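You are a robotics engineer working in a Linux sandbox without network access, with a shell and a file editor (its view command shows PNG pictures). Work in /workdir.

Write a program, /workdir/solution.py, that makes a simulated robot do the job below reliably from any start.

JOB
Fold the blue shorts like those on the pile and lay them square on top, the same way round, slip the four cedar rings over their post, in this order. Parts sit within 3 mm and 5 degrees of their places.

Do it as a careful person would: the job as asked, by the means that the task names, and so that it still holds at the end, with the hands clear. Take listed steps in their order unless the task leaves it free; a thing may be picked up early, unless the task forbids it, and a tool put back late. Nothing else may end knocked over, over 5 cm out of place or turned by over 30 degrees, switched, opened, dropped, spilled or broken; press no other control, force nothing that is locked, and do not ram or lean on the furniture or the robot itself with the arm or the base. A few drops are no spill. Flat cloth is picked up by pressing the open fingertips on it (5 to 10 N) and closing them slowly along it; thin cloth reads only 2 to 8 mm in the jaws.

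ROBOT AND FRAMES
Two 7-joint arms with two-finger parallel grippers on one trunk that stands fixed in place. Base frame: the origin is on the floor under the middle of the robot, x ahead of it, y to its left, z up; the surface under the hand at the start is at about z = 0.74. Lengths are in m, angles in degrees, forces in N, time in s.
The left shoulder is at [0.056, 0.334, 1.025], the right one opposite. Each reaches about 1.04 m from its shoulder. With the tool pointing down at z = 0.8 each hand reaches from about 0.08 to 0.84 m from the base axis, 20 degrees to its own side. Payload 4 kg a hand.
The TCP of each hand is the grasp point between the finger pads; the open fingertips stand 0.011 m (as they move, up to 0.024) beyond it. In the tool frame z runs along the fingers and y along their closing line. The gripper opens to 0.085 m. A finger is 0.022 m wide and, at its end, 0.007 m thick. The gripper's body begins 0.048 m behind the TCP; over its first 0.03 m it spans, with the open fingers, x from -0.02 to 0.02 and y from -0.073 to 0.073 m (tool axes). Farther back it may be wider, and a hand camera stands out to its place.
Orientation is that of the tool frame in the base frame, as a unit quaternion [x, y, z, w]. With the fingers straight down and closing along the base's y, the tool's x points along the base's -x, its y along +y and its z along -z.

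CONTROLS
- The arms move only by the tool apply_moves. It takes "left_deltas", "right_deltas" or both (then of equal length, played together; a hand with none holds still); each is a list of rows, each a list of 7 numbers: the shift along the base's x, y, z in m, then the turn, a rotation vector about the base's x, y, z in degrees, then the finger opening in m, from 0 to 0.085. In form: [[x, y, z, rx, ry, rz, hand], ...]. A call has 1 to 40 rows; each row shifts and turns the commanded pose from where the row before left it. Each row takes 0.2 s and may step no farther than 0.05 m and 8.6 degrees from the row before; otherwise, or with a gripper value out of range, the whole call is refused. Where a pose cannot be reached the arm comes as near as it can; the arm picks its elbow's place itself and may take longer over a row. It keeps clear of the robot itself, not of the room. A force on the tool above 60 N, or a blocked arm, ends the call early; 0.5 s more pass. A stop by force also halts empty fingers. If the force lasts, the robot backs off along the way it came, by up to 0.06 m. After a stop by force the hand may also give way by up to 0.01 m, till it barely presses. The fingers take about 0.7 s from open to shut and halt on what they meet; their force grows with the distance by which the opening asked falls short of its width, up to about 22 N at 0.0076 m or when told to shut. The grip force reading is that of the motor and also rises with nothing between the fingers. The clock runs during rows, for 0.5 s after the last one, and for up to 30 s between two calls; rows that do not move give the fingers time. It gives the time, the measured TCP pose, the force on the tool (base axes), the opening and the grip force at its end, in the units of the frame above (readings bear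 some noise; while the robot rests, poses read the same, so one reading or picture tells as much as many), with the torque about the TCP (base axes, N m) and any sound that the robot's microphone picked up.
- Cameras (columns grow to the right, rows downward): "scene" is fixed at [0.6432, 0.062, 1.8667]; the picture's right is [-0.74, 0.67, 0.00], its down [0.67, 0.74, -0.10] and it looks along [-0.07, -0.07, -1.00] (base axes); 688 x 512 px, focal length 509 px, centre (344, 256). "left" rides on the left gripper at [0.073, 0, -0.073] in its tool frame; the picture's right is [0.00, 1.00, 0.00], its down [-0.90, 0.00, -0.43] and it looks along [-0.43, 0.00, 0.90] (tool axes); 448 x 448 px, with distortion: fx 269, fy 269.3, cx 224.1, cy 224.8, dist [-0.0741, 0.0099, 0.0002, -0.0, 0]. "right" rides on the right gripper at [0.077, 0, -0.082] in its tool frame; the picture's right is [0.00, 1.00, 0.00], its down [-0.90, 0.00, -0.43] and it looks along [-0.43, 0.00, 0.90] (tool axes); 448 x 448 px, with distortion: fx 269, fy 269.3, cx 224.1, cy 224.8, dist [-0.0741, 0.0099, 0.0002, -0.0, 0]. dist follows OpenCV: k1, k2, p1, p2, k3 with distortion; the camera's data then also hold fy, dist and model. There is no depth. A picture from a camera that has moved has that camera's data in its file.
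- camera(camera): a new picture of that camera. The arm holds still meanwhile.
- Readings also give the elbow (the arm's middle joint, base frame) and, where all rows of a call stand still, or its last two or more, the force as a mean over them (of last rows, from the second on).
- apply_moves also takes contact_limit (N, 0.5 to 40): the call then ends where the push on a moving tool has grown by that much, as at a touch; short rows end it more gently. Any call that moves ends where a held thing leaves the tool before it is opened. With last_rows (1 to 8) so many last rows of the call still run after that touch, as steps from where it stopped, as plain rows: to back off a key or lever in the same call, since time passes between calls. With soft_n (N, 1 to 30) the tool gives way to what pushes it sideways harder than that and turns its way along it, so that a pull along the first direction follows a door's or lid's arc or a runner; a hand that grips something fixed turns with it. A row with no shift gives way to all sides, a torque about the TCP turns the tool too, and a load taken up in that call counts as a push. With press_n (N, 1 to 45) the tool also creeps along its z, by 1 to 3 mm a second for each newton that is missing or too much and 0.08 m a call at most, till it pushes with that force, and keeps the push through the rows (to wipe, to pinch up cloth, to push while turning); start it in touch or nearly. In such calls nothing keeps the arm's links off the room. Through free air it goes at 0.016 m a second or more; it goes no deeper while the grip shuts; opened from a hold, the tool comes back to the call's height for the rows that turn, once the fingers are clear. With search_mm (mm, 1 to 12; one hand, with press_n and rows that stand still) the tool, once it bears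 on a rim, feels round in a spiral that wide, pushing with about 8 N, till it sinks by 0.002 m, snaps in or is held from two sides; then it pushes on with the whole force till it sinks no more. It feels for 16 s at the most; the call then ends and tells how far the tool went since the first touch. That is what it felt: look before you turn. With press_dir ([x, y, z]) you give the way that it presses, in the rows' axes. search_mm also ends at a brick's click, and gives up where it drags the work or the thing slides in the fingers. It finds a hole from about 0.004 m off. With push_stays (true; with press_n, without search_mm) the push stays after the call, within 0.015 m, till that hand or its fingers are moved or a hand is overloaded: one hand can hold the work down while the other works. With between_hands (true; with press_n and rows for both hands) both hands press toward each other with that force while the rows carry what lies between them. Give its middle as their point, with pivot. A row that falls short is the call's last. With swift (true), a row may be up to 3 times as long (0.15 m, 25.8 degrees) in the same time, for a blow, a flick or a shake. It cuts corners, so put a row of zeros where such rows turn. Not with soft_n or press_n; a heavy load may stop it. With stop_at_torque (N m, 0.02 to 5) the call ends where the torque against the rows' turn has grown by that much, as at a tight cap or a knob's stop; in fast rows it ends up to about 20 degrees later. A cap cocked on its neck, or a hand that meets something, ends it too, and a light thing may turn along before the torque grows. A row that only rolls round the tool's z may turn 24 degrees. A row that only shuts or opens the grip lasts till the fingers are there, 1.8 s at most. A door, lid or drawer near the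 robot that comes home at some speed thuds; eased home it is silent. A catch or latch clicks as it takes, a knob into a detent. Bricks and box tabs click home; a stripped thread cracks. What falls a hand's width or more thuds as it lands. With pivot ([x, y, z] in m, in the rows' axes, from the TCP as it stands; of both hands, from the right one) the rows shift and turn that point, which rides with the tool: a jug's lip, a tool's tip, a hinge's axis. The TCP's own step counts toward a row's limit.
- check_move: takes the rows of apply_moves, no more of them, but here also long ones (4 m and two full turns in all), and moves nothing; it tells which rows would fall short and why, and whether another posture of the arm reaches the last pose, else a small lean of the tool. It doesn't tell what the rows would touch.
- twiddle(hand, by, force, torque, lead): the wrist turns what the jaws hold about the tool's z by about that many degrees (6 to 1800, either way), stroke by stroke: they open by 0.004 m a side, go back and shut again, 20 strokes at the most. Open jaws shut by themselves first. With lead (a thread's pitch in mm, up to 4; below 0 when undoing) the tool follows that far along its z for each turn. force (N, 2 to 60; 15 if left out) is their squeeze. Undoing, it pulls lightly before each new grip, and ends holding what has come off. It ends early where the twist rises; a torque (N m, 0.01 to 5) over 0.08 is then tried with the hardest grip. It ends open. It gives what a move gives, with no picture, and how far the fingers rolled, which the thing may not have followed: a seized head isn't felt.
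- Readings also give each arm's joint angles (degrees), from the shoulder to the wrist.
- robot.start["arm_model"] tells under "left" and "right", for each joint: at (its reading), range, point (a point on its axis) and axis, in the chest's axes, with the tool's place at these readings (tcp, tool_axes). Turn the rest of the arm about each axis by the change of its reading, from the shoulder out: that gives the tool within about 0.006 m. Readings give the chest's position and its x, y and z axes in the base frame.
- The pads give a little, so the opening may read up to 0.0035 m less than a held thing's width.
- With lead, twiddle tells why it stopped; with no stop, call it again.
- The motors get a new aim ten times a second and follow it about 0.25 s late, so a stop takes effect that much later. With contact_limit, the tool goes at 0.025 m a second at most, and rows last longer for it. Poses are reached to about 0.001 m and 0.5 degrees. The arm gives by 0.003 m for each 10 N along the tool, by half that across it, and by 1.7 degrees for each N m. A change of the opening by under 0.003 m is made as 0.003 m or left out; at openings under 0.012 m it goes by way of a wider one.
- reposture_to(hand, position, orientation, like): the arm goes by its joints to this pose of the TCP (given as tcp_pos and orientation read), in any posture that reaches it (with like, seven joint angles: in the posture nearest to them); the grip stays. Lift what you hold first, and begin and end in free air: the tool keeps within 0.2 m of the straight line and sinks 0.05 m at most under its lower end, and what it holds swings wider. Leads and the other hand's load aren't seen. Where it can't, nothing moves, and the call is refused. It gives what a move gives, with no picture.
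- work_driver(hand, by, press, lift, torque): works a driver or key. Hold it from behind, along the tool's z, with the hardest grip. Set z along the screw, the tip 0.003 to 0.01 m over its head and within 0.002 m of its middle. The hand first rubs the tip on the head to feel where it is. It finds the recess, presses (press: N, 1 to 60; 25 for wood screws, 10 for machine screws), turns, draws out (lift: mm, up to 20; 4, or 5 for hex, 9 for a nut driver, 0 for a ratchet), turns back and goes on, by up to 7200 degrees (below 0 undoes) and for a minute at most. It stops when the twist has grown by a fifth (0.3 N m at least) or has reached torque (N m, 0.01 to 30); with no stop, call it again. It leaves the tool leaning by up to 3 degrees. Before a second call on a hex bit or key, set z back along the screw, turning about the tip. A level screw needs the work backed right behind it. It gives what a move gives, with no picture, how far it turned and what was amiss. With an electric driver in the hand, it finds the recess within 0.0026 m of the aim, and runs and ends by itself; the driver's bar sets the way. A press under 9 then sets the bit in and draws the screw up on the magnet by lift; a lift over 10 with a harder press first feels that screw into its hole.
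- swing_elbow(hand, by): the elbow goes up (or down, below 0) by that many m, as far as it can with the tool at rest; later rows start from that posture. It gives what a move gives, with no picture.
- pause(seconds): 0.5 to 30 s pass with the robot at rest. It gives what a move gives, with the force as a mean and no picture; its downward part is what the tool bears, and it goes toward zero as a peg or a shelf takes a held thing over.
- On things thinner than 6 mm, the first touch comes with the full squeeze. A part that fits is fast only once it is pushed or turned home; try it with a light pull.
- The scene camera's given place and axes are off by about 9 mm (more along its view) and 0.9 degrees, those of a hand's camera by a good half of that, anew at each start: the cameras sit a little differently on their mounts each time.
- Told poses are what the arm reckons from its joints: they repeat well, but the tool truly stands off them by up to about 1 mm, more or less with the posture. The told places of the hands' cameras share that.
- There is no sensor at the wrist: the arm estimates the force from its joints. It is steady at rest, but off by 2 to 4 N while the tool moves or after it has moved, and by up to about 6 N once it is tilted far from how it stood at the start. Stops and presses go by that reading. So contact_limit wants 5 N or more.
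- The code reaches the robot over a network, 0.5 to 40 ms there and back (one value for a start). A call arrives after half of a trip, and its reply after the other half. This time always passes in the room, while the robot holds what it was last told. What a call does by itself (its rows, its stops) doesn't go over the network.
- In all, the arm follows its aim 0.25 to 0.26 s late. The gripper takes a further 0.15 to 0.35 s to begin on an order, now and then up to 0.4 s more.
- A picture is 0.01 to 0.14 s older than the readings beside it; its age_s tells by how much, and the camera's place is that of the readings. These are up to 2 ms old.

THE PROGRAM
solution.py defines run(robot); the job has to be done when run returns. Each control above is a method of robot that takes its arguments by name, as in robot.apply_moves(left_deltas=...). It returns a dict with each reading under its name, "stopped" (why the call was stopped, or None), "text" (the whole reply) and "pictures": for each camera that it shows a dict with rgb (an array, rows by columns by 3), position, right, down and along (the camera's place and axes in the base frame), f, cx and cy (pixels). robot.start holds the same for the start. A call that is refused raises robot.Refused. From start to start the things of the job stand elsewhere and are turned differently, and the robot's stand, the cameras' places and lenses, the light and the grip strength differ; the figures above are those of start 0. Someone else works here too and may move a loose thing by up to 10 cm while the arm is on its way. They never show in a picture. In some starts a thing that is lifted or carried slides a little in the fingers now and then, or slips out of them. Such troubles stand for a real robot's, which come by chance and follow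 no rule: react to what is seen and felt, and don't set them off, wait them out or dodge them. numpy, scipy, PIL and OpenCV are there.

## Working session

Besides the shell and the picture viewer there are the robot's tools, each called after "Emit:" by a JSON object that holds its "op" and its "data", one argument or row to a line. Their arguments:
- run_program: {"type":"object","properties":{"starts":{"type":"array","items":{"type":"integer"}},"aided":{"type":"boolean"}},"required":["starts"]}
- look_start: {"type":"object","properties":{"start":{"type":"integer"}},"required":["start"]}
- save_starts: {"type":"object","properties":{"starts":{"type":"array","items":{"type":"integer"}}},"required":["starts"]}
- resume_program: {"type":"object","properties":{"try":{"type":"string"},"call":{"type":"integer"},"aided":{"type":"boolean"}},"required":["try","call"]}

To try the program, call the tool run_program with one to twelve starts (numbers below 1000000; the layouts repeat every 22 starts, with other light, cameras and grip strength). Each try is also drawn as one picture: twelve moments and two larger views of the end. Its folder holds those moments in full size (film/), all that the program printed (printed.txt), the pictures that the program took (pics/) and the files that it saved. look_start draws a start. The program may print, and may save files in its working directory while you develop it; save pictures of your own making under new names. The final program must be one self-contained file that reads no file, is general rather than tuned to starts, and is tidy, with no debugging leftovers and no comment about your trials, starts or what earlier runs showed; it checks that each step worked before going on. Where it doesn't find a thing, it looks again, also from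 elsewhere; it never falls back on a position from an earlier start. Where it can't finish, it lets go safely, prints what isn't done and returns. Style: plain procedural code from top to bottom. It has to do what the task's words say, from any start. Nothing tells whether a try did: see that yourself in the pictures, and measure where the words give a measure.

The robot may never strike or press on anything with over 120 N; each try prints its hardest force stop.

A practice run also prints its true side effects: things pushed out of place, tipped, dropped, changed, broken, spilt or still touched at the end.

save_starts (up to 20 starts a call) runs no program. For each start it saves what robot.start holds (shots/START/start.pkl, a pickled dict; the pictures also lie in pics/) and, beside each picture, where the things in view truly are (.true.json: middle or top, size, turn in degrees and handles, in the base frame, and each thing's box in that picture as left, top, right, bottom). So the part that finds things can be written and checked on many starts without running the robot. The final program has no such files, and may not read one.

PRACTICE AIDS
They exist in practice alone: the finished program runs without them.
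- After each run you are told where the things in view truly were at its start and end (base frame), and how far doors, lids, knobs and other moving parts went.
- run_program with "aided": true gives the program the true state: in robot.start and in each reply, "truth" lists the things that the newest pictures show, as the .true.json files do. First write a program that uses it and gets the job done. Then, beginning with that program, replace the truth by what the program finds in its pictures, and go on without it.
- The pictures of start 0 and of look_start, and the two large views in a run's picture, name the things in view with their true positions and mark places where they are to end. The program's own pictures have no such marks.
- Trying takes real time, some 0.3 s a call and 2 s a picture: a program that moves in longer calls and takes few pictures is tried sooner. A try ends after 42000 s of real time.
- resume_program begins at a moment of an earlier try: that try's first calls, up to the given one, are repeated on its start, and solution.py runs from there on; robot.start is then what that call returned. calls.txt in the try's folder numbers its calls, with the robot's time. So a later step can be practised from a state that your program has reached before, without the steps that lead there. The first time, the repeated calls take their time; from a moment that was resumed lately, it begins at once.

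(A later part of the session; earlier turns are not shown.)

```bash
cd /workdir && cat src/f.py
```

```text
# ---------------------------------------------------------------- handling the cloth

WAIST_BITE, CROSS_BITES, CROSS_FOLD, END_PITCH, LAYER = 0.05, {"left": 0.04, "right": 0.055}, 0.255, 45, 0.0022


def fingertip(hand):
    return position(hand) + orientation(hand).apply([0, 0, 0.02])


def holding(hand, tip, rotation):
    """The pose that has the shut fingertips at tip, tipped as far as the reach needs and clear of table and pile."""
    rotation = reaching(hand, tip - rotation.apply([0, 0, 0.02]), rotation)
    rotation = reaching(hand, tip - rotation.apply([0, 0, 0.02]), rotation)
    p = tip - rotation.apply([0, 0, 0.02])
    ground = TABLE + 0.003 + PILE_HEIGHT * (on_pile(p, 0.04) > 0)
    return at(p, max(p[2], ground + hangs_below(rotation, 0.035))), rotation


def grip_way(hand, point, inward, opening, bite=0.0, layers=0, facing=None, lean=0):
    """Waypoints that press the open fingertips on the cloth, and waypoints that close them.

    Without a bite both fingers close on the point. With one, the point is on the cloth's edge: the inner finger rests on
    the layers that far inside while the outer one sweeps along the table and gathers them.
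    """
    def tipping(width):
        return turn(leftward(inward), -min(np.degrees(layers * LAYER / (width + 0.008)), 13))

    def pose(width, rotation):
        tipped = tipping(width) * rotation
        sweep = inward * (bite - width - 0.004) + tipping(width).apply(inward) * (width / 2 + 0.004) - 0.002 * UP
        return at(point, TABLE + 0.001) + (sweep if bite else 0) - tip_offset(tipped, width), tipped

    wrists = [point + inward * (bite and bite - width / 2) - WRIST * tipping(width).apply(-UP) for width in (opening, 0.014)]
    rotation = level(hand, at(max(wrists, key=lambda p: span(p, shoulder(hand))), TABLE + 0.07), inward, lean)
    if facing is not None and rotation.apply([1, 0, 0]) @ facing < 0 and lean_of(rotation) < 28:
        rotation = rotation * turn(UP, 180)
    p, tipped = pose(opening, rotation)
    down = [(p + height * UP, tipped, opening, rows) for height, rows in ((0.05, 1), (0.008, 2), (0, 1))]
    widths = np.linspace(opening, 0.014, 5)[1:] if bite else [0.045] * int(opening > 0.055)
    return down, [(*pose(width, rotation), width) for width in widths] + [(*pose(0.014 if bite else 0.035, rotation), 0.0)]


def pinch_way(hand, point, closing, opening, lean=0):
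    """A pinch that closes along the given direction if the arm can manage that, else as near to it as it can."""
    easiest = wrap(2 * (outward(hand, point) + 90 - heading(closing))) / 2
    for part in np.linspace(0.7 * (lean > 0), 1, 10):
        inward = way(heading(closing) + part * easiest)
        if lean_of(level(hand, at(point, TABLE + 0.05), inward)) < 56 and strain(hand, point, inward) < 0.015:
            break
    return grip_way(hand, point, inward, opening, lean=lean)


def manageable(ways):
    """Whether the arms reach these grips and keep clear of each other."""
    poses = {hand: ways[hand][0][0][:2] for hand in ways}
    return all(slack(hand, *poses[hand]) > -0.006 for hand in ways) and (len(ways) == 1 or crowding(
        {hand: poses[hand][0] for hand in HANDS}, {hand: poses[hand][1].apply(UP) for hand in HANDS}) < 0.015)


def pinches(points, closings, opening):
    """Ways for the left and the right hand to pinch two points, leaning apart if the arms need the room. Or None."""
    for leans in ((0, 0), (32, 0), (0, 32), (32, 32), (52, 0), (0, 52), (52, 52)):
        ways = {hand: pinch_way(hand, point, closing, opening, lean) for hand, point, closing, lean in zip(HANDS, points, closings, leans)}
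        if manageable(ways):
            return ways
    return None


def hover(hand, p, rotation):
    above = at(p, TABLE + HOVER - 0.03)
    return travel(hand, above, reaching(hand, above, rotation))


def holds(hand):
    return now["opening"][hand] == 0 and 0.0012 < gap(hand) < 0.032


def let_go(aways):
    """Open, and draw each hand off the cloth along its direction."""
    ways = {}
    for hand, away in aways.items():
        p, rotation = position(hand), orientation(hand)
        off, clear = p + 0.04 * away + 0.018 * UP, at(p + 0.05 * away, max(p[2] + 0.018, TABLE + HOVER))
        off, clear = (q - over(np.linalg.norm(q - shoulder(hand)), 1.015) * way(outward(hand, q)) for q in (off, clear))
        ways[hand] = [(None, None, min(gap(hand) + 0.028, OPEN)), (off, reaching(hand, off, rotation)),
                      (clear, reaching(hand, clear, rotation), OPEN)]
    if not move(ways):
        for hand in aways:
            rise(hand)


def grip(ways):
    """Take the cloth with each hand along its waypoints. If any hand misses, all let go."""
    for hand in sorted(HANDS, key=lambda hand: hand == now["looked"], reverse=True):
        hover(hand, *ways[hand][0][0][:2]) if hand in ways else rest(hand)
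    move({hand: ways[hand][0] for hand in ways})
    if all(np.linalg.norm(position(hand) - ways[hand][0][-1][0]) < 0.02 for hand in ways):
        move({hand: ways[hand][1] for hand in ways})
    if all(holds(hand) for hand in ways):
        return True
    let_go({hand: np.zeros(3) for hand in ways})
    return False


def carry(ways):
    """Play waypoints with cloth in hand. After a stop, go on with the rest, so that the cloth still comes down gently."""
    while not move(ways) and any(holds(hand) for hand in ways):
        reached = np.argmin(sum(np.linalg.norm(np.array([p[0] for p in ways[hand]]) - position(hand), axis=1) for hand in ways))
        ways = {hand: points[reached + 1:] for hand, points in ways.items()}
        if not all(ways.values()):
            break
    return all(holds(hand) for hand in ways)


def within_reach(tips):
    """Places for the fingertips, shifted together until the arms can hold cloth there."""
    front, ahead = now["table"]
    for hand in list(tips) * 6:
        arm = tips[hand] - shoulder(hand)
        pull = (over(0.36, span(arm, 0)) - over(np.linalg.norm(arm), 1.03)) * unit(at(arm)) - over((tips[hand] - front) @ ahead, 0.63) * ahead
        tips = {h: tip + pull for h, tip in tips.items()}
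    return tips


def tauten(height, most):
    """Lift the cloth, draw the hands apart until it pulls, and tell how far apart they should stay."""
    middle, line = (fingertip("left") + fingertip("right")) / 2, at(fingertip("left") - fingertip("right"))

    def apart(width):
        tips = within_reach({hand: at(middle + SIDE[hand] * width / 2 * unit(line), TABLE + height) for hand in HANDS})
        return {hand: [holding(hand, tips[hand], orientation(hand))] for hand in HANDS}

    width = span(line, 0) - 0.006
    if carry(apart(width)) and most > width:
        move(apart(most), step=np.clip((most - width) / 25, 0.003, 0.005), contact_limit=7)
    return np.linalg.norm(fingertip("left") - fingertip("right")) - 0.003


def lay(lead, plan, width, lengths, ground=TABLE, pitch=0):
    """Lift the cloth with both hands till it hangs free, then lower it on a slope so that it comes to lie flat behind them."""
    _, place, forward = plan
    middle, line = (fingertip("left") + fingertip("right")) / 2, fingertip("left") - fingertip("right")
    first, last = (wrap(heading(v) - 90) + 90 for v in (line, SIDE[lead] * leftward(forward)))

    def tips(centre, angle, hang):
        heights = {hand: ground + 0.01 + hang * (lengths[hand] + 0.02) for hand in HANDS}
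        half = np.sqrt(width ** 2 - (heights["left"] - heights["right"]) ** 2) / 2
        return within_reach({hand: at(centre + SIDE[hand] * half * way(angle), heights[hand]) for hand in HANDS})

    run = (place - sum(tips(place - (max(lengths.values()) + 0.08) * forward, last, 1).values()) / 2) @ forward
    stages = [(middle + part * (place - run * forward - middle), first + part * (last - first), hang, 0, rows)
              for part, hang, rows in ((0.1, 0.85, 1), (0.3, 1, 1), (0.55, 1, 1), (0.85, 1, 1), (1, 1, 3))]
    stages += [(place - part * run * forward, last, hang, 1 - part, 3) for part, hang in ((0.8, 0.83), (0.55, 0.56), (0.28, 0.28), (0, 0))]

    def waypoints(hand, lean):
        yaw = outward(hand, position(hand)) + wrap(yaw_of(orientation(hand)) - outward(hand, position(hand)))
        for centre, angle, hang, laid, rows in stages:
            tip = tips(centre, angle, hang)[hand]
            out = outward(hand, tip)
            rotation = turn(way(angle - 90), -13 * SIDE[hand] * (width < 0.25)) * upright(out + np.clip(yaw + angle - first - out, -140, 140))
            yield *holding(hand, tip, turn(leftward(forward), pitch * laid) * turn(way(out - 90), lean) * rotation), None, rows

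    def tightness(ways):
        places = {hand: np.array([point[0] for point in ways[hand]]) for hand in HANDS}
        return over(crowding(places, {hand: np.array([point[1].apply(UP) for point in ways[hand]]) for hand in HANDS}), 0.01).sum()

    held = carry(min(({hand: list(waypoints(hand, lean)) for hand, lean in zip(HANDS, leans)}
                      for leans in ((0, 0), (35, 0), (0, 35), (60, 0), (0, 60))), key=tightness))
    now["released"] = [fingertip(hand) for hand in HANDS]
    let_go({hand: unit(0.6 * forward + SIDE[hand] * way(last)) for hand in HANDS})
    now["shorts"] = np.array([place - 0.5 * max(lengths.values()) * forward])
    return held


def fetch(view, a, b):
    """Pull the shorts by one of two points to where the hands can take both."""
    spots = on_table(np.arange(0.04, 0.5, 0.02)[:, None], np.arange(-0.4, 0.5, 0.02)).reshape(-1, 3)
    blocked = on_pile(spots, 0.08) + sum(over(0.15, span(spots, thing["place"])) for thing in now["things"])
    options = []
    for point, second in ((a, b), (b, a)):
        follows = spots + unit(at(second - spots)) * np.minimum(span(second, spots), span(a, b))[:, None]
        cost = np.minimum(taking_cost(spots, follows), taking_cost(follows, spots)) + 10 * blocked
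        cost += 0.1 * abs(span(spots, point) - 0.15) + over(span(a, b), span(second, spots))
        cost += 3 * over(dot(unit(at(spots - point)), unit(at(view["middle"] - point))), -0.1)
        for hand in HANDS:
            total = cost + 10 * (strain(hand, point) + strain(hand, spots))
            options.append((total.min(), hand, point, spots[total.argmin()]))
    _, hand, point, goal = min(options, key=lambda option: option[0])
    if grip({hand: pinch_way(hand, point, unit(at(goal - point)), 0.045)}):
        rotation = upright(yaw_of(orientation(hand)))
        carry({hand: [holding(hand, at(p, TABLE + z), rotation) for p, z in ((point, 0.04), (goal, 0.04), (goal, 0.012))]})
        let_go({hand: unit(at(goal - point))})


def corner_pairs(view, corners, waist, inset):
    """Pairs of points to hang the shorts from, the best first.

    Good ones are sewn corners at both ends of a long, smooth edge, and not the last pair again.
    """
    found, pairs, cells = [], [], view["points"][view["mask"] > 0][::10]
    for point, inward, sewn in corners:
        if waist and span(waist["band"], point).min() < 0.085:
            sewn = 1 if not waist["seam"] or span(point, waist["seam"][0]) > 0.16 else -0.5
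        found.append((point + inset * inward, 0.05 * sewn + now["dice"].normal(0, 0.01 * min(now["tries"], 4))))
    for k, (a, first) in enumerate(found):
        for b, second in found[:k]:
            if span(a, b) > 0.19:
                left = (dot(cells - a, leftward(b - a)) > 0).mean()
                inner = 0.01 * np.sign(left - 0.5) * leftward(unit(b - a))
                worth = 0.42 - abs(span(a, b) - 0.42) + first + second - 2 * view["area"] * min(left, 1 - left)
                worth -= min(0.2 * roughness(view, a + inner, b + inner), 0.1)
                worth -= 0.2 * all(min(span(a, p), span(b, p)) < 0.07 for p in now["released"])
                pairs += [(worth, a, b), (worth, b, a)]
    return sorted(pairs, key=lambda pair: -pair[0])


def open_out(view, corners, waist, inset):
    """Hang the shorts from two of their corners and lay them down again.

    Pinched well inside the outline, only the uppermost layer comes along, so that a fold falls open.
    """
    pairs = corner_pairs(view, corners, waist, inset)
    now["tries"] += 1
    if not pairs:
        return take_up(view["middle"])
    for _, *points in sorted(pairs, key=lambda pair: 0.1 * taking_cost(*pair[1:]) - pair[0])[:8]:
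        ways = pinches(points, [way(outward(hand, p) + 90) for hand, p in zip(HANDS, points)], 0.05)
        if ways:
            if grip(ways):
                width = tauten(0.28, 0.475)
                width = width if width < 0.466 else 0.4
                plans = {lead: plan_opening(lead, width) for lead in HANDS}
                lead = min(HANDS, key=lambda hand: plans[hand][0])
                lay(lead, plans[lead], width, dict.fromkeys(HANDS, 0.44))
            return
    fetch(view, *pairs[0][1:])


def spread(ends):
    """Hang the shorts from both ends of the waistband and lay them flat. False if the hands cannot take both ends."""
    options = []
    for points, closings in (zip(*ends), zip(*ends[::-1])):
        ways = pinches(points, closings, 0.04)
        for lead in HANDS if ways else []:
            plan = plan_spreading(lead, heading(points[0] - points[1]))
            options.append((taking_cost(*points) + plan[0], lead, plan, ways))
    if options:
        _, lead, plan, ways = min(options, key=lambda option: option[0])
        if grip(ways):
            lay(lead, plan, tauten(0.25, WAIST - 0.03), dict.fromkeys(HANDS, 0.44))
    return bool(options)


def halving_grips(view, seam, down):
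    """The hand for the hems, both hands' ways to their grips, and where the fingers meet the two hems. Or None."""
    legs = find_legs(view, seam - BAND * down, down)
    if not legs:
        return None
    middle = leave(view, seam, -down)
    bite = np.clip(span(middle, seam) + WAIST_BITE - BAND, WAIST_BITE, OPEN - 0.02)
    down = unit(at((legs[0] + legs[1]) / 2 - middle))
    tips = [corner - 0.022 * down + side * 0.02 * leftward(down) for corner, side in zip(legs, (1, -1))]
    across = unit(at(tips[1] - tips[0]))
    across = across if span(*tips) > 0.04 and abs(across @ down) < 0.45 else -leftward(down)
    opening, hems = np.clip(span(*tips), 0.06, OPEN), (tips[0] + tips[1]) / 2
    for lead in sorted(HANDS, key=lambda hand: halving_cost(hand, middle, hems) + now["halving"][hand][0]):
        ways = {lead: grip_way(lead, hems, across, opening),
                other(lead): grip_way(other(lead), middle, down, bite + 0.02, bite, 2)}
        if manageable(ways):
            return lead, ways, tips
    return None


def slide(hand, start, end):
    """Press the shut fingertips on the cloth and push it along the table."""
    (press, _), (slid, _) = (pinch_way(hand, p, way(outward(hand, p) + 90), 0.0) for p in (start, end))
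    rest(other(hand))
    hover(hand, *press[0][:2])
    go(hand, opening=0.0)
    move({hand: press + [(*slid[-1][:3], 3), slid[0]]})


def halve(lead, ways, tips):
    """Fold the flat shorts lengthwise: hang them from their middle line and lay them down sideways.

    Returns the way from hems to waist of the folded shorts, or None.
    """
    if span(*tips) > OPEN + 0.004:
        for tip, second in (tips, tips[::-1]):
            slide(lead, tip, (tip + second) / 2 + 0.035 * unit(tip - second))
    if grip(ways) and lay(lead, now["halving"][lead], tauten(0.15, LENGTH - 0.02), {lead: 0.25, other(lead): 0.19}):
        return -leftward(now["halving"][lead][2])
    return None


def extent(view, origin, ahead):
    """How far the cloth reaches along a direction and to the right of it, each as (least, most)."""
    offsets = view["edge"] - origin
    return np.array([np.percentile(offsets @ axis, (1, 99)) for axis in (ahead, -leftward(ahead))])


def stack(view, origin, ahead):
    """Take the halved shorts at both ends of their cross fold, let waist and legs hang, and lay them on the pile."""
    inside = leave(view, placed((0.1, 0.09), origin, ahead), ahead) - CROSS_FOLD * ahead
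    ways = {hand: grip_way(hand, leave(view, inside, SIDE[hand] * leftward(ahead)), -SIDE[hand] * leftward(ahead),
                           CROSS_BITES[hand] + 0.02, CROSS_BITES[hand], 4, ahead) for hand in HANDS}
    if not grip(ways):
        return False
    middle = (fingertip("left") + fingertip("right")) / 2
    place = placed((FOLDED_LENGTH + 0.007 - CROSS_FOLD, FOLDED_WIDTH / 2 - extent(view, middle, ahead)[1].mean()), *now["pile"])
    lay("right", (0, place, -now["pile"][1]), span(fingertip("left"), fingertip("right")), dict.fromkeys(HANDS, CROSS_FOLD),
        TABLE + PILE_HEIGHT + 0.006, END_PITCH)
    return True


def take_up(point):
    """Pinch the uppermost layer at a point, lift the shorts by it and draw them out over the free part of the table."""
    hand = nearest(point)
    down, _ = pinch_way(hand, point, way(outward(hand, point) + 90), 0.05)
    p, rotation = down[-1][:2]
    rest(other(hand))
    hover(hand, p, rotation)
    go(hand, p + 0.075 * UP, rotation, 0.05)
    go(hand, p + PILE_HEIGHT * (on_pile(point, 0) > 0) * UP, contact_limit=7)
    go(hand, position(hand) - 0.001 * UP, opening=0.0)
    if not holds(hand):
        return let_go({hand: np.zeros(3)})
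    _, place, forward = now["spreading"][min(HANDS, key=lambda lead: now["spreading"][lead][0])]
    tips = [at(point, TABLE + 0.55)] + [at(place - back * forward, TABLE + z) for back, z in ((0.42, 0.55), (0.24, 0.25), (0, 0.01))]
    carry({hand: [holding(hand, within_reach({hand: tip})[hand], upright(outward(hand, tip))) for tip in tips]})
    let_go({hand: forward})
    now["shorts"] = np.array([place - 0.25 * forward])


def find_shorts(height, thickness):
    """Look at the shorts where they should be, or else search the table."""
    view = look(now["shorts"].mean(0), height, thickness)
    if view is None:
        places = [p for p in find_blue(scan()) if on_pile(p, 0) == 0]
        view = look(places[0]) if places else None
    if view:
        now["shorts"] = view["edge"]
    return view


def flatten_and_halve(inset):
    """Work the shorts flat and fold them lengthwise. Returns the way from their hems to their waist, or None."""
    area = spreads = 0
    while now["steps"] < STEPS:
        small = len(now["shorts"]) > 1 and np.ptp(now["shorts"], axis=0).max() < 0.36
        view = find_shorts(0.33 if small else 0.48, 0.012 if small else 0.005)
        now["steps"] += 1
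        if view is None:
            take_up(placed(PILE_MIDDLE, *now["pile"]))
            continue
        corners = find_corners(view)
        waist = find_waist(view, corners)
        whole = waist and waist["whole"]
        grips = whole and waist["seam"] and view["area"] > 0.165 and halving_grips(view, *waist["seam"])
        if grips:
            ahead = halve(*grips)
            if ahead is not None:
                return ahead
        elif whole and spreads < 3:
            if not spread(waist["ends"]):
                fetch(view, *(point for point, _ in waist["ends"]))
            spreads += 1
        else:
            stuck = view["area"] < min(1.08 * area, 0.13) and now["tries"] % 3 == 2
            open_out(view, corners, waist, 0.05 if stuck else inset)
            spreads = 0
        area, inset = view["area"], 0.024
    return None


def fold_and_stack(ahead):
    """If the shorts lie neatly halved, put them on the pile, again after a missed grip."""
    for attempt in range(3):
        view = find_shorts(0.44, 0.008)
        if view is None:
            break
        origin, ahead, misfit = fit_shape(view, HALVED, [heading(ahead)])
        if misfit > 0.055:
            break
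        find_pile()
        if stack(view, origin, ahead):
            return True
    return False


def fold_shorts():
    """Work the shorts from a heap to the pile. Each step is judged by the next look, and a bad one is undone."""
    now.update(steps=0, tries=0, released=[UP], dice=np.random.default_rng(0))
    plan_folding()
    while now["steps"] < STEPS:
        ahead = flatten_and_halve(0.05 if now["steps"] else 0.024)
        if ahead is not None and fold_and_stack(ahead) and lies_neatly():
            return True
    return False


def lies_neatly():
    now.update(height=PILE_HEIGHT + 0.012, shorts=placed(PILE_MIDDLE, *now["pile"])[None])
    view = look_at_pile()
    offsets, ahead = view["edge"] - now["pile"][0], now["pile"][1]
    now["outline"] = np.c_[offsets @ ahead, offsets @ -leftward(ahead)]
    return True
```

```bash
cd /workdir && cat src/c.py src/p.py
```

```text
# ---------------------------------------------------------------- seeing the cloth

def sample(view, name, points):
    cells = np.atleast_2d((points[..., :2] - view["points"][0, 0, :2]) / CELL).astype(np.float32)
    return cv2.remap(view[name].astype(np.float32), cells[..., 1], cells[..., 0], cv2.INTER_LINEAR,
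                     borderMode=cv2.BORDER_REPLICATE).reshape(points.shape[:-1])


def evenly(points, step):
    """Evenly spaced points round a closed line."""
    points = np.vstack([points, points[:1]])
    run = np.r_[0, np.cumsum(np.linalg.norm(np.diff(points, axis=0), axis=1))]
    return np.stack([np.interp(np.arange(0, run[-1], step), run, column) for column in points.T], 1)


def read_cloth(points, rgb, part):
    """What later steps want to know of a piece of cloth; its edge runs anticlockwise."""
    contour = max(cv2.findContours(part.astype(np.uint8), cv2.RETR_EXTERNAL, cv2.CHAIN_APPROX_NONE)[0], key=len)
    mask = cv2.fillPoly(np.zeros(part.shape, np.uint8), [contour], 1)
    edge = gaussian_filter1d(points[contour[:, 0, 1], contour[:, 0, 0]], 1, axis=0, mode="wrap")
    edge = edge if np.cross(edge, np.roll(edge, -1, 0))[:, 2].sum() > 0 else edge[::-1]
    distance = cv2.distanceTransform(1 - mask, cv2.DIST_L2, 5) - cv2.distanceTransform(mask, cv2.DIST_L2, 5)
    return dict(points=points, rgb=rgb, mask=mask, edge=evenly(edge, CELL), middle=points[mask > 0].mean(0),
                area=mask.sum() * CELL ** 2, distance=cv2.GaussianBlur(distance, (0, 0), 1) * CELL,
                shade=np.log(cv2.GaussianBlur(rgb.sum(-1), (0, 0), 0.5) + 20))


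def look(centre, height=0.55, thickness=0.005, pile=False):
    """The cloth near a point, pieced together from as many pictures as it needs. The pile is left out unless asked for."""
    points = grid(at(centre, TABLE + thickness), 0.6, CELL)
    rgb, known, cloth = np.zeros(points.shape, np.float32), np.zeros(points.shape[:2], bool), np.zeros(points.shape[:2], bool)
    target = centre
    for attempt in range(5):
        picture = glance(nearest(target), at(target, TABLE), height)
        colour, seen = colours(picture, points)
        fresh = seen & ~known
        found = blue(colour) & blue(colours(picture, at(points, TABLE + 0.002))[0]) & (off_table(points, -0.03) == 0)
        if not pile:
            eye, _ = mounted(picture)
            behind = points + (eye - points) * (PILE_HEIGHT - thickness) / (eye[2] - TABLE - thickness)
            found &= (on_pile(points, 0.012) == 0) & (on_pile(behind, 0.012) == 0)
        overlap = seen & found & cloth
        colour *= np.median(rgb[overlap] / (colour[overlap] + 1), axis=0) if overlap.sum() > 200 else 1
        rgb[fresh], cloth[fresh], known = colour[fresh], found[fresh], known | seen
        parts = blobs(opened(cloth, 0.04 if pile else 0.004, CELL), 0.008 / CELL ** 2)
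        if not parts:
            return None
        part = parts[0]
        if pile:
            core = min(parts, key=lambda part: span(points[part], centre).min())
            part = opened(cloth, 0.004, CELL) & (cv2.dilate(core.astype(np.uint8), disk(0.02, CELL)) > 0)
        unseen = blobs((cv2.dilate(part.astype(np.uint8), disk(0.006, CELL)) > 0) & ~known, 20)
        if not unseen:
            break
        target = points[unseen[0]].mean(0)
    return read_cloth(points, rgb, part)


def placed(shape, origin, ahead):
    shape = np.asarray(shape)
    return origin + shape[..., :1] * ahead - shape[..., 1:] * leftward(ahead)


def fit_shape(view, shape, headings):
    """Where an outline fits the cloth best: its origin, its direction, and how far the two edges lie apart at most."""
    rim = evenly(shape, 0.004)

    def misfit(pose):
        return np.hypot(sample(view, "distance", placed(rim, at(pose), way(pose[2]))), 0.003).sum()

    fits = []
    for angle in headings:
        pose = at(view["middle"] - placed(rim, 0, way(angle)).mean(0), angle)
        simplex = pose + np.vstack([np.zeros(3), np.diag([0.015, 0.015, 8])])
        fits.append(minimize(misfit, pose, method="Nelder-Mead", options=dict(initial_simplex=simplex, xatol=0.02, fatol=1e-4)))
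    pose = min(fits, key=lambda fit: fit.fun).x
    origin, ahead = at(pose, TABLE), way(pose[2])
    apart = span(view["edge"][::3, None], placed(rim, origin, ahead))
    return origin, ahead, max(apart.min(0).max(), apart.min(1).max())


def bends(edge, reach):
    """How sharply the edge turns at each point: above zero at corners, below in notches."""
    n = int(reach / CELL)
    before, after = edge - np.roll(edge, n, 0), np.roll(edge, -n, 0) - edge
    return np.degrees(np.arctan2(np.cross(before, after)[:, 2], dot(before, after)))


def inwards(edge):
    return unit(leftward(np.roll(edge, -12, 0) - np.roll(edge, 12, 0)))


def leave(view, start, direction):
    """Where a line from a point on the cloth leaves it."""
    line = start + np.arange(0, 0.6, 0.001)[:, None] * direction
    return line[np.argmax(sample(view, "distance", line) > 0)]


def stitching(view, points, across, width=0.005, depth=0.05):
    """How much each point looks like part of a thin dark line, with cloth equally bright on both sides."""
    middle = sample(view, "shade", points)
    a, b = (sample(view, "shade", points + side * width * across) for side in (1, -1))
    return np.clip((np.minimum(a, b) - middle - 0.1 * abs(a - b)) / depth, -0.3, 1) * (np.maximum(a, b) - middle < 0.38)


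def best_path(gain):
    """The rows and columns of the smooth path down a table of gains that has the greatest sum, and that sum."""
    total, came = np.zeros(gain.shape), np.zeros(gain.shape, int)
    for k in range(1, len(gain)):
        options = [0 * total[k], np.roll(total[k - 1], 1) - 0.4, total[k - 1], np.roll(total[k - 1], -1) - 0.4]
        came[k], total[k] = np.argmax(options, 0), np.max(options, 0) + gain[k]
    path = [np.unravel_index(total.argmax(), total.shape)]
    while came[path[-1]]:
        path.append((path[-1][0] - 1, (path[-1][1] + came[path[-1]] - 2) % gain.shape[1]))
    return tuple(np.transpose(path[::-1])), total.max()


def find_band(view):
    """Points along the waistband's seam, with the band on their left: a faint line runs 24 mm out, and an edge 40 mm out."""
    best, steps = (4, None), np.arange(-0.38, 0.38, CELL)
    for along in way(np.arange(0, 360, 15)):
        points = view["middle"] + steps[:, None, None] * along + steps[:, None] * leftward(along)
        inside, shade = sample(view, "distance", points) < -0.001, sample(view, "shade", points)
        seam, faint = (cv2.blur(stitching(view, points, leftward(along), *size) * inside, (1, 5)) for size in ((0.01, 0.08), (0.006, 0.03)))
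        step = np.clip(abs(np.roll(shade, 2, 1) - np.roll(shade, -2, 1)) / 0.12 - 0.7, 0, 1)
        faint, edge, broken = (np.roll(cv2.dilate(cv2.blur(sign, (1, 5)), np.ones((1, wide))), -out, 1)
                               for sign, wide, out in ((faint, 3, 12), (step, 5, 20), (step, 5, 9)))
        gain = seam * (0.3 + 0.35 * edge + 0.35 * faint) + 0.15 * (edge + faint) - 0.4 * broken - 0.38
        path, total = best_path((gain - ~(inside & np.roll(inside, -14, 1)))[::2])
        best = max(best, (total, points[::2][path]), key=lambda found: found[0])
    return None if best[1] is None else gaussian_filter1d(best[1], 2, axis=0, mode="nearest")


def find_middle_seam(view, band, along):
    """Where the middle seam meets the band (an index) and its direction, or None."""
    starts, options = np.stack([band, band + CELL * along], 1).reshape(-1, 1, 3), []
    for angle in np.arange(-111, -68, 1.5):
        down = way(heading(along) + angle).repeat(2, 0)[:, None]
        lines = starts + np.arange(0.012, 0.14, CELL)[:, None] * down
        beside = np.ptp([sample(view, "shade", lines + offset * leftward(down)) for offset in (-0.013, -0.007, 0.007, 0.013)], axis=0)
        scores = (stitching(view, lines, leftward(down), 0.006, 0.04) * np.clip(2.3 - beside / 0.08, 0, 1)).mean(1)
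        options.append((scores.max(), scores.argmax() // 2, down[scores.argmax(), 0]))
    score, k, down = max(options, key=lambda option: option[0])
    return (k, down) if score > 0.38 else None


def find_corners(view):
    """The corners of the outline: point, way inward, and how likely (up to 1) it is a flat, sewn corner, not a fold or a twist."""
    edge = view["edge"]
    sharp = gaussian_filter1d(bends(edge, 0.025), 2, mode="wrap")
    peaks = (sharp > 35) & (sharp >= np.max([np.roll(sharp, k) for k in range(-15, 16)], 0)) & (on_pile(edge, 0.03) == 0)
    smooth = gaussian_filter1d(edge, 3, axis=0, mode="wrap")
    inward = unit(leftward(np.roll(smooth, -5, 0) - np.roll(smooth, 5, 0)))[:, None]
    line = stitching(view, smooth[:, None] + np.arange(0.013, 0.029, 0.001)[:, None] * inward, inward)
    hem = gaussian_filter1d(line, 8, axis=0, mode="wrap").max(1)
    sewn = np.clip((np.maximum(np.roll(hem, 18), np.roll(hem, -18)) - 0.1) / 0.2, 0, 1) * (sharp > 50)
    sewn -= np.clip((bends(edge, 0.08) - 128) / 15, 0, 1.5)
    return [(edge[k], inwards(edge)[k], sewn[k]) for k in (np.flatnonzero(peaks) if peaks.sum() > 2 else range(0, len(edge), 60))]


def find_waist(view, corners):
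    """The visible waistband, its middle seam, and those of its ends that lie at the outline. Or None.

    Each end is a point to pinch and the direction to close along. The band is whole if neither end is folded away.
    """
    band = find_band(view)
    if band is None or len(band) < 22:
        return None
    along = unit(gaussian_filter1d(np.gradient(band, axis=0), 8, axis=0))
    run, seam, ends = np.r_[0, np.cumsum(span(band[1:], band[:-1]))], find_middle_seam(view, band, along), []
    for k, inner, sense in ((0, 8, -1), (-1, -9, 1)):
        direction, out = sense * along[inner], leftward(along[inner])
        room = WAIST / 2 - abs(run[k] - run[seam[0]]) if seam else WAIST - run[-1]
        options = []
        for point, inward, _ in corners:
            beyond, aside = (point - band[k]) @ direction, (point - band[k]) @ out - 0.04
            if -0.035 < beyond < min(room + 0.045, 0.15 if seam else 0.08) and abs(aside) < 0.04 + 0.35 * over(beyond, 0) and inward @ direction < 0.3:
                options.append((min(beyond, room) - 1.5 * abs(aside), point + 0.028 * inward, inward))
        beyond = (leave(view, band[inner] + 0.024 * out, direction) - band[k]) @ direction
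        if beyond < 0.05:
            options.append((beyond + 0.01, band[k] + (beyond - 0.023) * direction + 0.021 * out, direction))
        if options:
            ends.append(max(options, key=lambda option: option[0])[1:])
    middle = band[seam[0]] if seam else np.mean([point for point, _ in ends] or band, 0)
    whole = len(ends) == 2 and all(0.122 < span(point, middle) < 0.2 for point, _ in ends)
    return dict(band=band, ends=ends, whole=whole, seam=seam and (middle, seam[1]))


def roughness(view, a, b):
    """How much the cloth is creased or missing along a straight line."""
    line = np.linspace(a, b, int(span(a, b) / CELL))[8:-8]
    shade, outside = gaussian_filter1d(sample(view, "shade", line), 1.5), sample(view, "distance", line) > -0.004
    return np.minimum(over(abs(np.diff(shade)), 0.012), 0.04)[~outside[1:]].sum() + 0.012 * outside.sum()


def find_legs(view, middle, down):
    """The inner corners of both hems, left and right of the middle seam, if the legs lie flat. Or None."""
    edge = view["edge"]
    along, across = (edge - middle) @ down, (edge - middle) @ leftward(down)
    crotch = np.argmin(along + 2 * abs(across) + (along < 0.2))
    if along[crotch] > LENGTH - 0.03 or abs(across[crotch]) > 0.07:
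        return None
    found = []
    for side in (1, -1):
        run = (crotch + side * np.arange(130)) % len(edge)
        corner = run[np.argmax(along[run] - side * across[run])]
        hem = unit(edge[(corner + side * 50) % len(edge)] - edge[corner])
        if not LENGTH - 0.05 < along[corner] < LENGTH + 0.03 or hem @ leftward(down) * side < 0.8:
            return None
        found.append(edge[corner])
    apart = found[0] - found[1]
    return found if apart @ leftward(down) < 0.14 and abs(apart @ down) < 0.035 else None


# ---------------------------------------------------------------- pictures

def photo(hand):
    now["looked"] = hand
    return dict(now["robot"].camera(camera=hand)["pictures"][hand], camera=hand, gap=gap(hand))


def glance(hand, target, height, roll=0, above=15):
    """A picture of a point from as nearly overhead as the arm can, with the point so far above the picture's middle."""
    toward = way(outward(hand, target))
    for slant in np.radians(np.arange(0, 66, 3)):
        eye = target + height * (UP - np.tan(slant) * toward)
        rotation = turn(target - eye, -roll) * frame(target - eye, toward) * turn([0, 1, 0], 25.6 - above)
        p = eye - rotation.apply([0.075, 0, -0.078])
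        if slack(hand, p, rotation) > 0.005:
            break
    rise(hand)
    rest(other(hand))
    travel(hand, p, rotation)
    rest(other(hand))
    return photo(hand)


def mounted(picture, mount=None):
    """The camera's true place and axes (rows: right, down, along), given its mounting error."""
    mount = now["mount"][picture["camera"]] if mount is None else mount
    axes = np.array([picture["right"], picture["down"], picture["along"]])
    return picture["position"] + mount[:3] @ axes, Rotation.from_rotvec(mount[3:]).as_matrix() @ axes


def colours(picture, points, fingers=True):
    """The picture's colours at a grid of points in the room, and where it shows them."""
    eye, axes = mounted(picture)
    ray = (points - eye) @ axes.T
    seen = ray[..., 2] > 0.55 * np.linalg.norm(ray, axis=-1)
    x, y = (np.where(seen, ray[..., k] / np.maximum(ray[..., 2], 1e-6), 0) for k in (0, 1))
    k1, k2, p1, p2, k3 = picture.get("dist", np.zeros(5))
    r = x * x + y * y
    gain = 1 + k1 * r + k2 * r ** 2 + k3 * r ** 3
    column = picture["cx"] + picture["f"] * (x * gain + 2 * p1 * x * y + p2 * (r + 2 * x * x))
    row = picture["cy"] + picture.get("fy", picture["f"]) * (y * gain + p1 * (r + 2 * y * y) + 2 * p2 * x * y)
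    height, width = picture["rgb"].shape[:2]
    seen &= (column > 2) & (column < width - 2) & (row > 2) & (row < height - 2)
    if fingers and picture["camera"] in HANDS:
        between = abs(column - picture["cx"]) < 52
        seen &= row < (np.where(between, 355, 245) if picture["gap"] > 0.08 else 215)
    rgb = cv2.remap(np.asarray(picture["rgb"], np.float32), (column - 0.5).astype(np.float32),
                    (row - 0.5).astype(np.float32), cv2.INTER_CUBIC)
    return np.maximum(rgb, 0), seen


def grid(centre, half, cell):
    """A level square of points; rows run along x and columns along y."""
    steps = np.arange(-half, half, cell)
    return centre + np.stack(np.broadcast_arrays(steps[:, None], steps[None, :], 0.0), -1)


def tint(rgb, weights):
    return rgb @ np.float32(weights) / (rgb.sum(-1) + 20)


def blue(rgb):
    return tint(cv2.GaussianBlur(rgb, (0, 0), 0.7), [-1, 0, 1]) > 0.075


def disk(radius, cell):
    size = 2 * int(round(radius / cell)) + 1
    return cv2.getStructuringElement(cv2.MORPH_ELLIPSE, (size, size))


def opened(mask, radius, cell):
    return cv2.morphologyEx(mask.astype(np.uint8), cv2.MORPH_OPEN, disk(radius, cell)) > 0


def closed(mask, radius, cell):
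    return cv2.morphologyEx(mask.astype(np.uint8), cv2.MORPH_CLOSE, disk(radius, cell)) > 0


def blobs(mask, least):
    """The connected parts of a mask with at least so many cells, the largest first."""
    count, labels, stats, _ = cv2.connectedComponentsWithStats(mask.astype(np.uint8))
    return [labels == k for k in sorted(range(1, count), key=lambda k: -stats[k, 4]) if stats[k, 4] >= least]


# ---------------------------------------------------------------- seeing rings and post

def round_edge(picture, rough, radius, fingers=True):
    """Fit the outline of a level wooden disk, as thick as a ring, near a rough centre. None if it does not fit.

    Seen at a slant, the post's foot shows a plain edge only at its sides.
    """
    eye, _ = mounted(picture)
    rays = way(np.arange(0, 360, 4))
    centre, grown = np.array(rough, float), 0.0
    for width in (0.009, 0.004):
        slant = at(centre - eye) / (eye[2] - centre[2]) * RING_THICKNESS / 2
        offsets = np.linspace(-width, width, 41)
        reach = radius + grown + abs(rays @ slant)
        rgb, seen = colours(picture, centre + (reach[:, None] + offsets)[..., None] * rays[:, None], fingers)
        warm = cv2.GaussianBlur(rgb @ np.float32([2, -1, -1]), (9, 1), 0)
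        drop = warm[:, :-4] - warm[:, 4:]
        plain = (abs(rays @ unit(slant) - 0.3) < 0.55) | (radius == RING_RADIUS or span(slant, 0) < 0.002)
        good = plain & seen.all(1) & (drop.max(1) > 0.3 * np.median(drop.max(1)))
        if good.sum() < 0.6 * plain.sum():
            return None
        found, design = offsets[2:-2][drop.argmax(1)][good], np.c_[rays[good, :2], np.ones(good.sum())]
        fit = least_squares(lambda v: design @ v - found, np.zeros(3), loss="cauchy", f_scale=0.0005)
        centre += at(fit.x)
        grown += fit.x[2]
    return centre if np.median(abs(fit.fun)) < 0.0012 and abs(grown) < 0.2 * radius else None


def wooden_things(picture, centre, half):
    """The loose rings and the posts that a picture shows on the table around a point."""
    points = grid(at(centre, TABLE + RING_THICKNESS / 2), half, CELL)
    rgb, seen = colours(picture, points)
    seen &= off_table(points, -0.01) == 0
    if not seen.any():
        return {"ring": [], "post": []}
    rgb = cv2.GaussianBlur(rgb, (0, 0), 1)
    warm, red = tint(rgb, [1, 0, -1]), tint(rgb, [1, -2, 1])
    wood = seen & (warm > np.percentile(warm[seen], 70) + 0.07) & (warm > 0.08)
    posts = [round_edge(picture, points[blob].mean(0), POST_RADIUS)
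             for blob in blobs(opened(closed(wood, 0.006, CELL), 0.03, CELL), 1)]
    rings = [round_edge(picture, points[blob].mean(0), RING_RADIUS)
             for blob in blobs(opened(closed(wood & (red > 0.08), 0.012, CELL), 0.012, CELL), 1)]
    posts = [p for p in posts if p is not None]
    return {"ring": [r for r in rings if r is not None and all(span(r, p) > 0.058 for p in posts)], "post": posts}


def groups(points, within):
    """Indices of the points that lie together, the largest group first."""
    found = []
    for k, p in enumerate(points):
        near = [g for g in found if span(p, np.mean([points[j] for j in g], 0)) < within]
        near[0].append(k) if near else found.append([k])
    return sorted(found, key=len, reverse=True)


def calibrate(hand, target):
    """Look at a ring in several ways, and find the mounting error with which all sightings fall on one spot."""
    sightings = []
    for height, roll, above in ((0.42, -40, -10), (0.26, -75, 10), (0.26, 0, 30), (0.26, 0, -12), (0.26, 75, 10), (0.42, 40, 25)):
        picture = glance(hand, target, height, roll, above)
        eye, axes = mounted(picture)
        for found in wooden_things(picture, target, 0.3).values():
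            sightings += [(picture, axes @ (p - eye)) for p in found]

    def spots(mount):
        rays = [(eye, ray @ axes) for picture, ray in sightings for eye, axes in [mounted(picture, mount)]]
        return np.array([eye + ray * (TABLE + RING_THICKNESS / 2 - eye[2]) / ray[2] for eye, ray in rays])

    def misses(mount):
        points = spots(mount)[:, :2]
        apart = [(points[g] - np.average(points[g], 0, weights[g] ** 2)) * weights[g, None] for g in same]
        return np.concatenate([np.concatenate(apart).ravel(), mount / [0.005, 0.005, 0.015, 0.008, 0.008, 0.008]])

    weights = np.array([1 / (0.0002 + 0.002 * ray @ ray) for _, ray in sightings])
    same = [g for g in groups(spots(now["mount"][hand]), 0.035) if len(g) > 1]
    if not same or len(same[0]) < 4:
        return False
    rough = least_squares(misses, np.zeros(6), loss="soft_l1", x_scale=0.005).x
    now["mount"][hand] = least_squares(misses, rough, loss="cauchy", f_scale=2, x_scale=0.005).x
    return True
```

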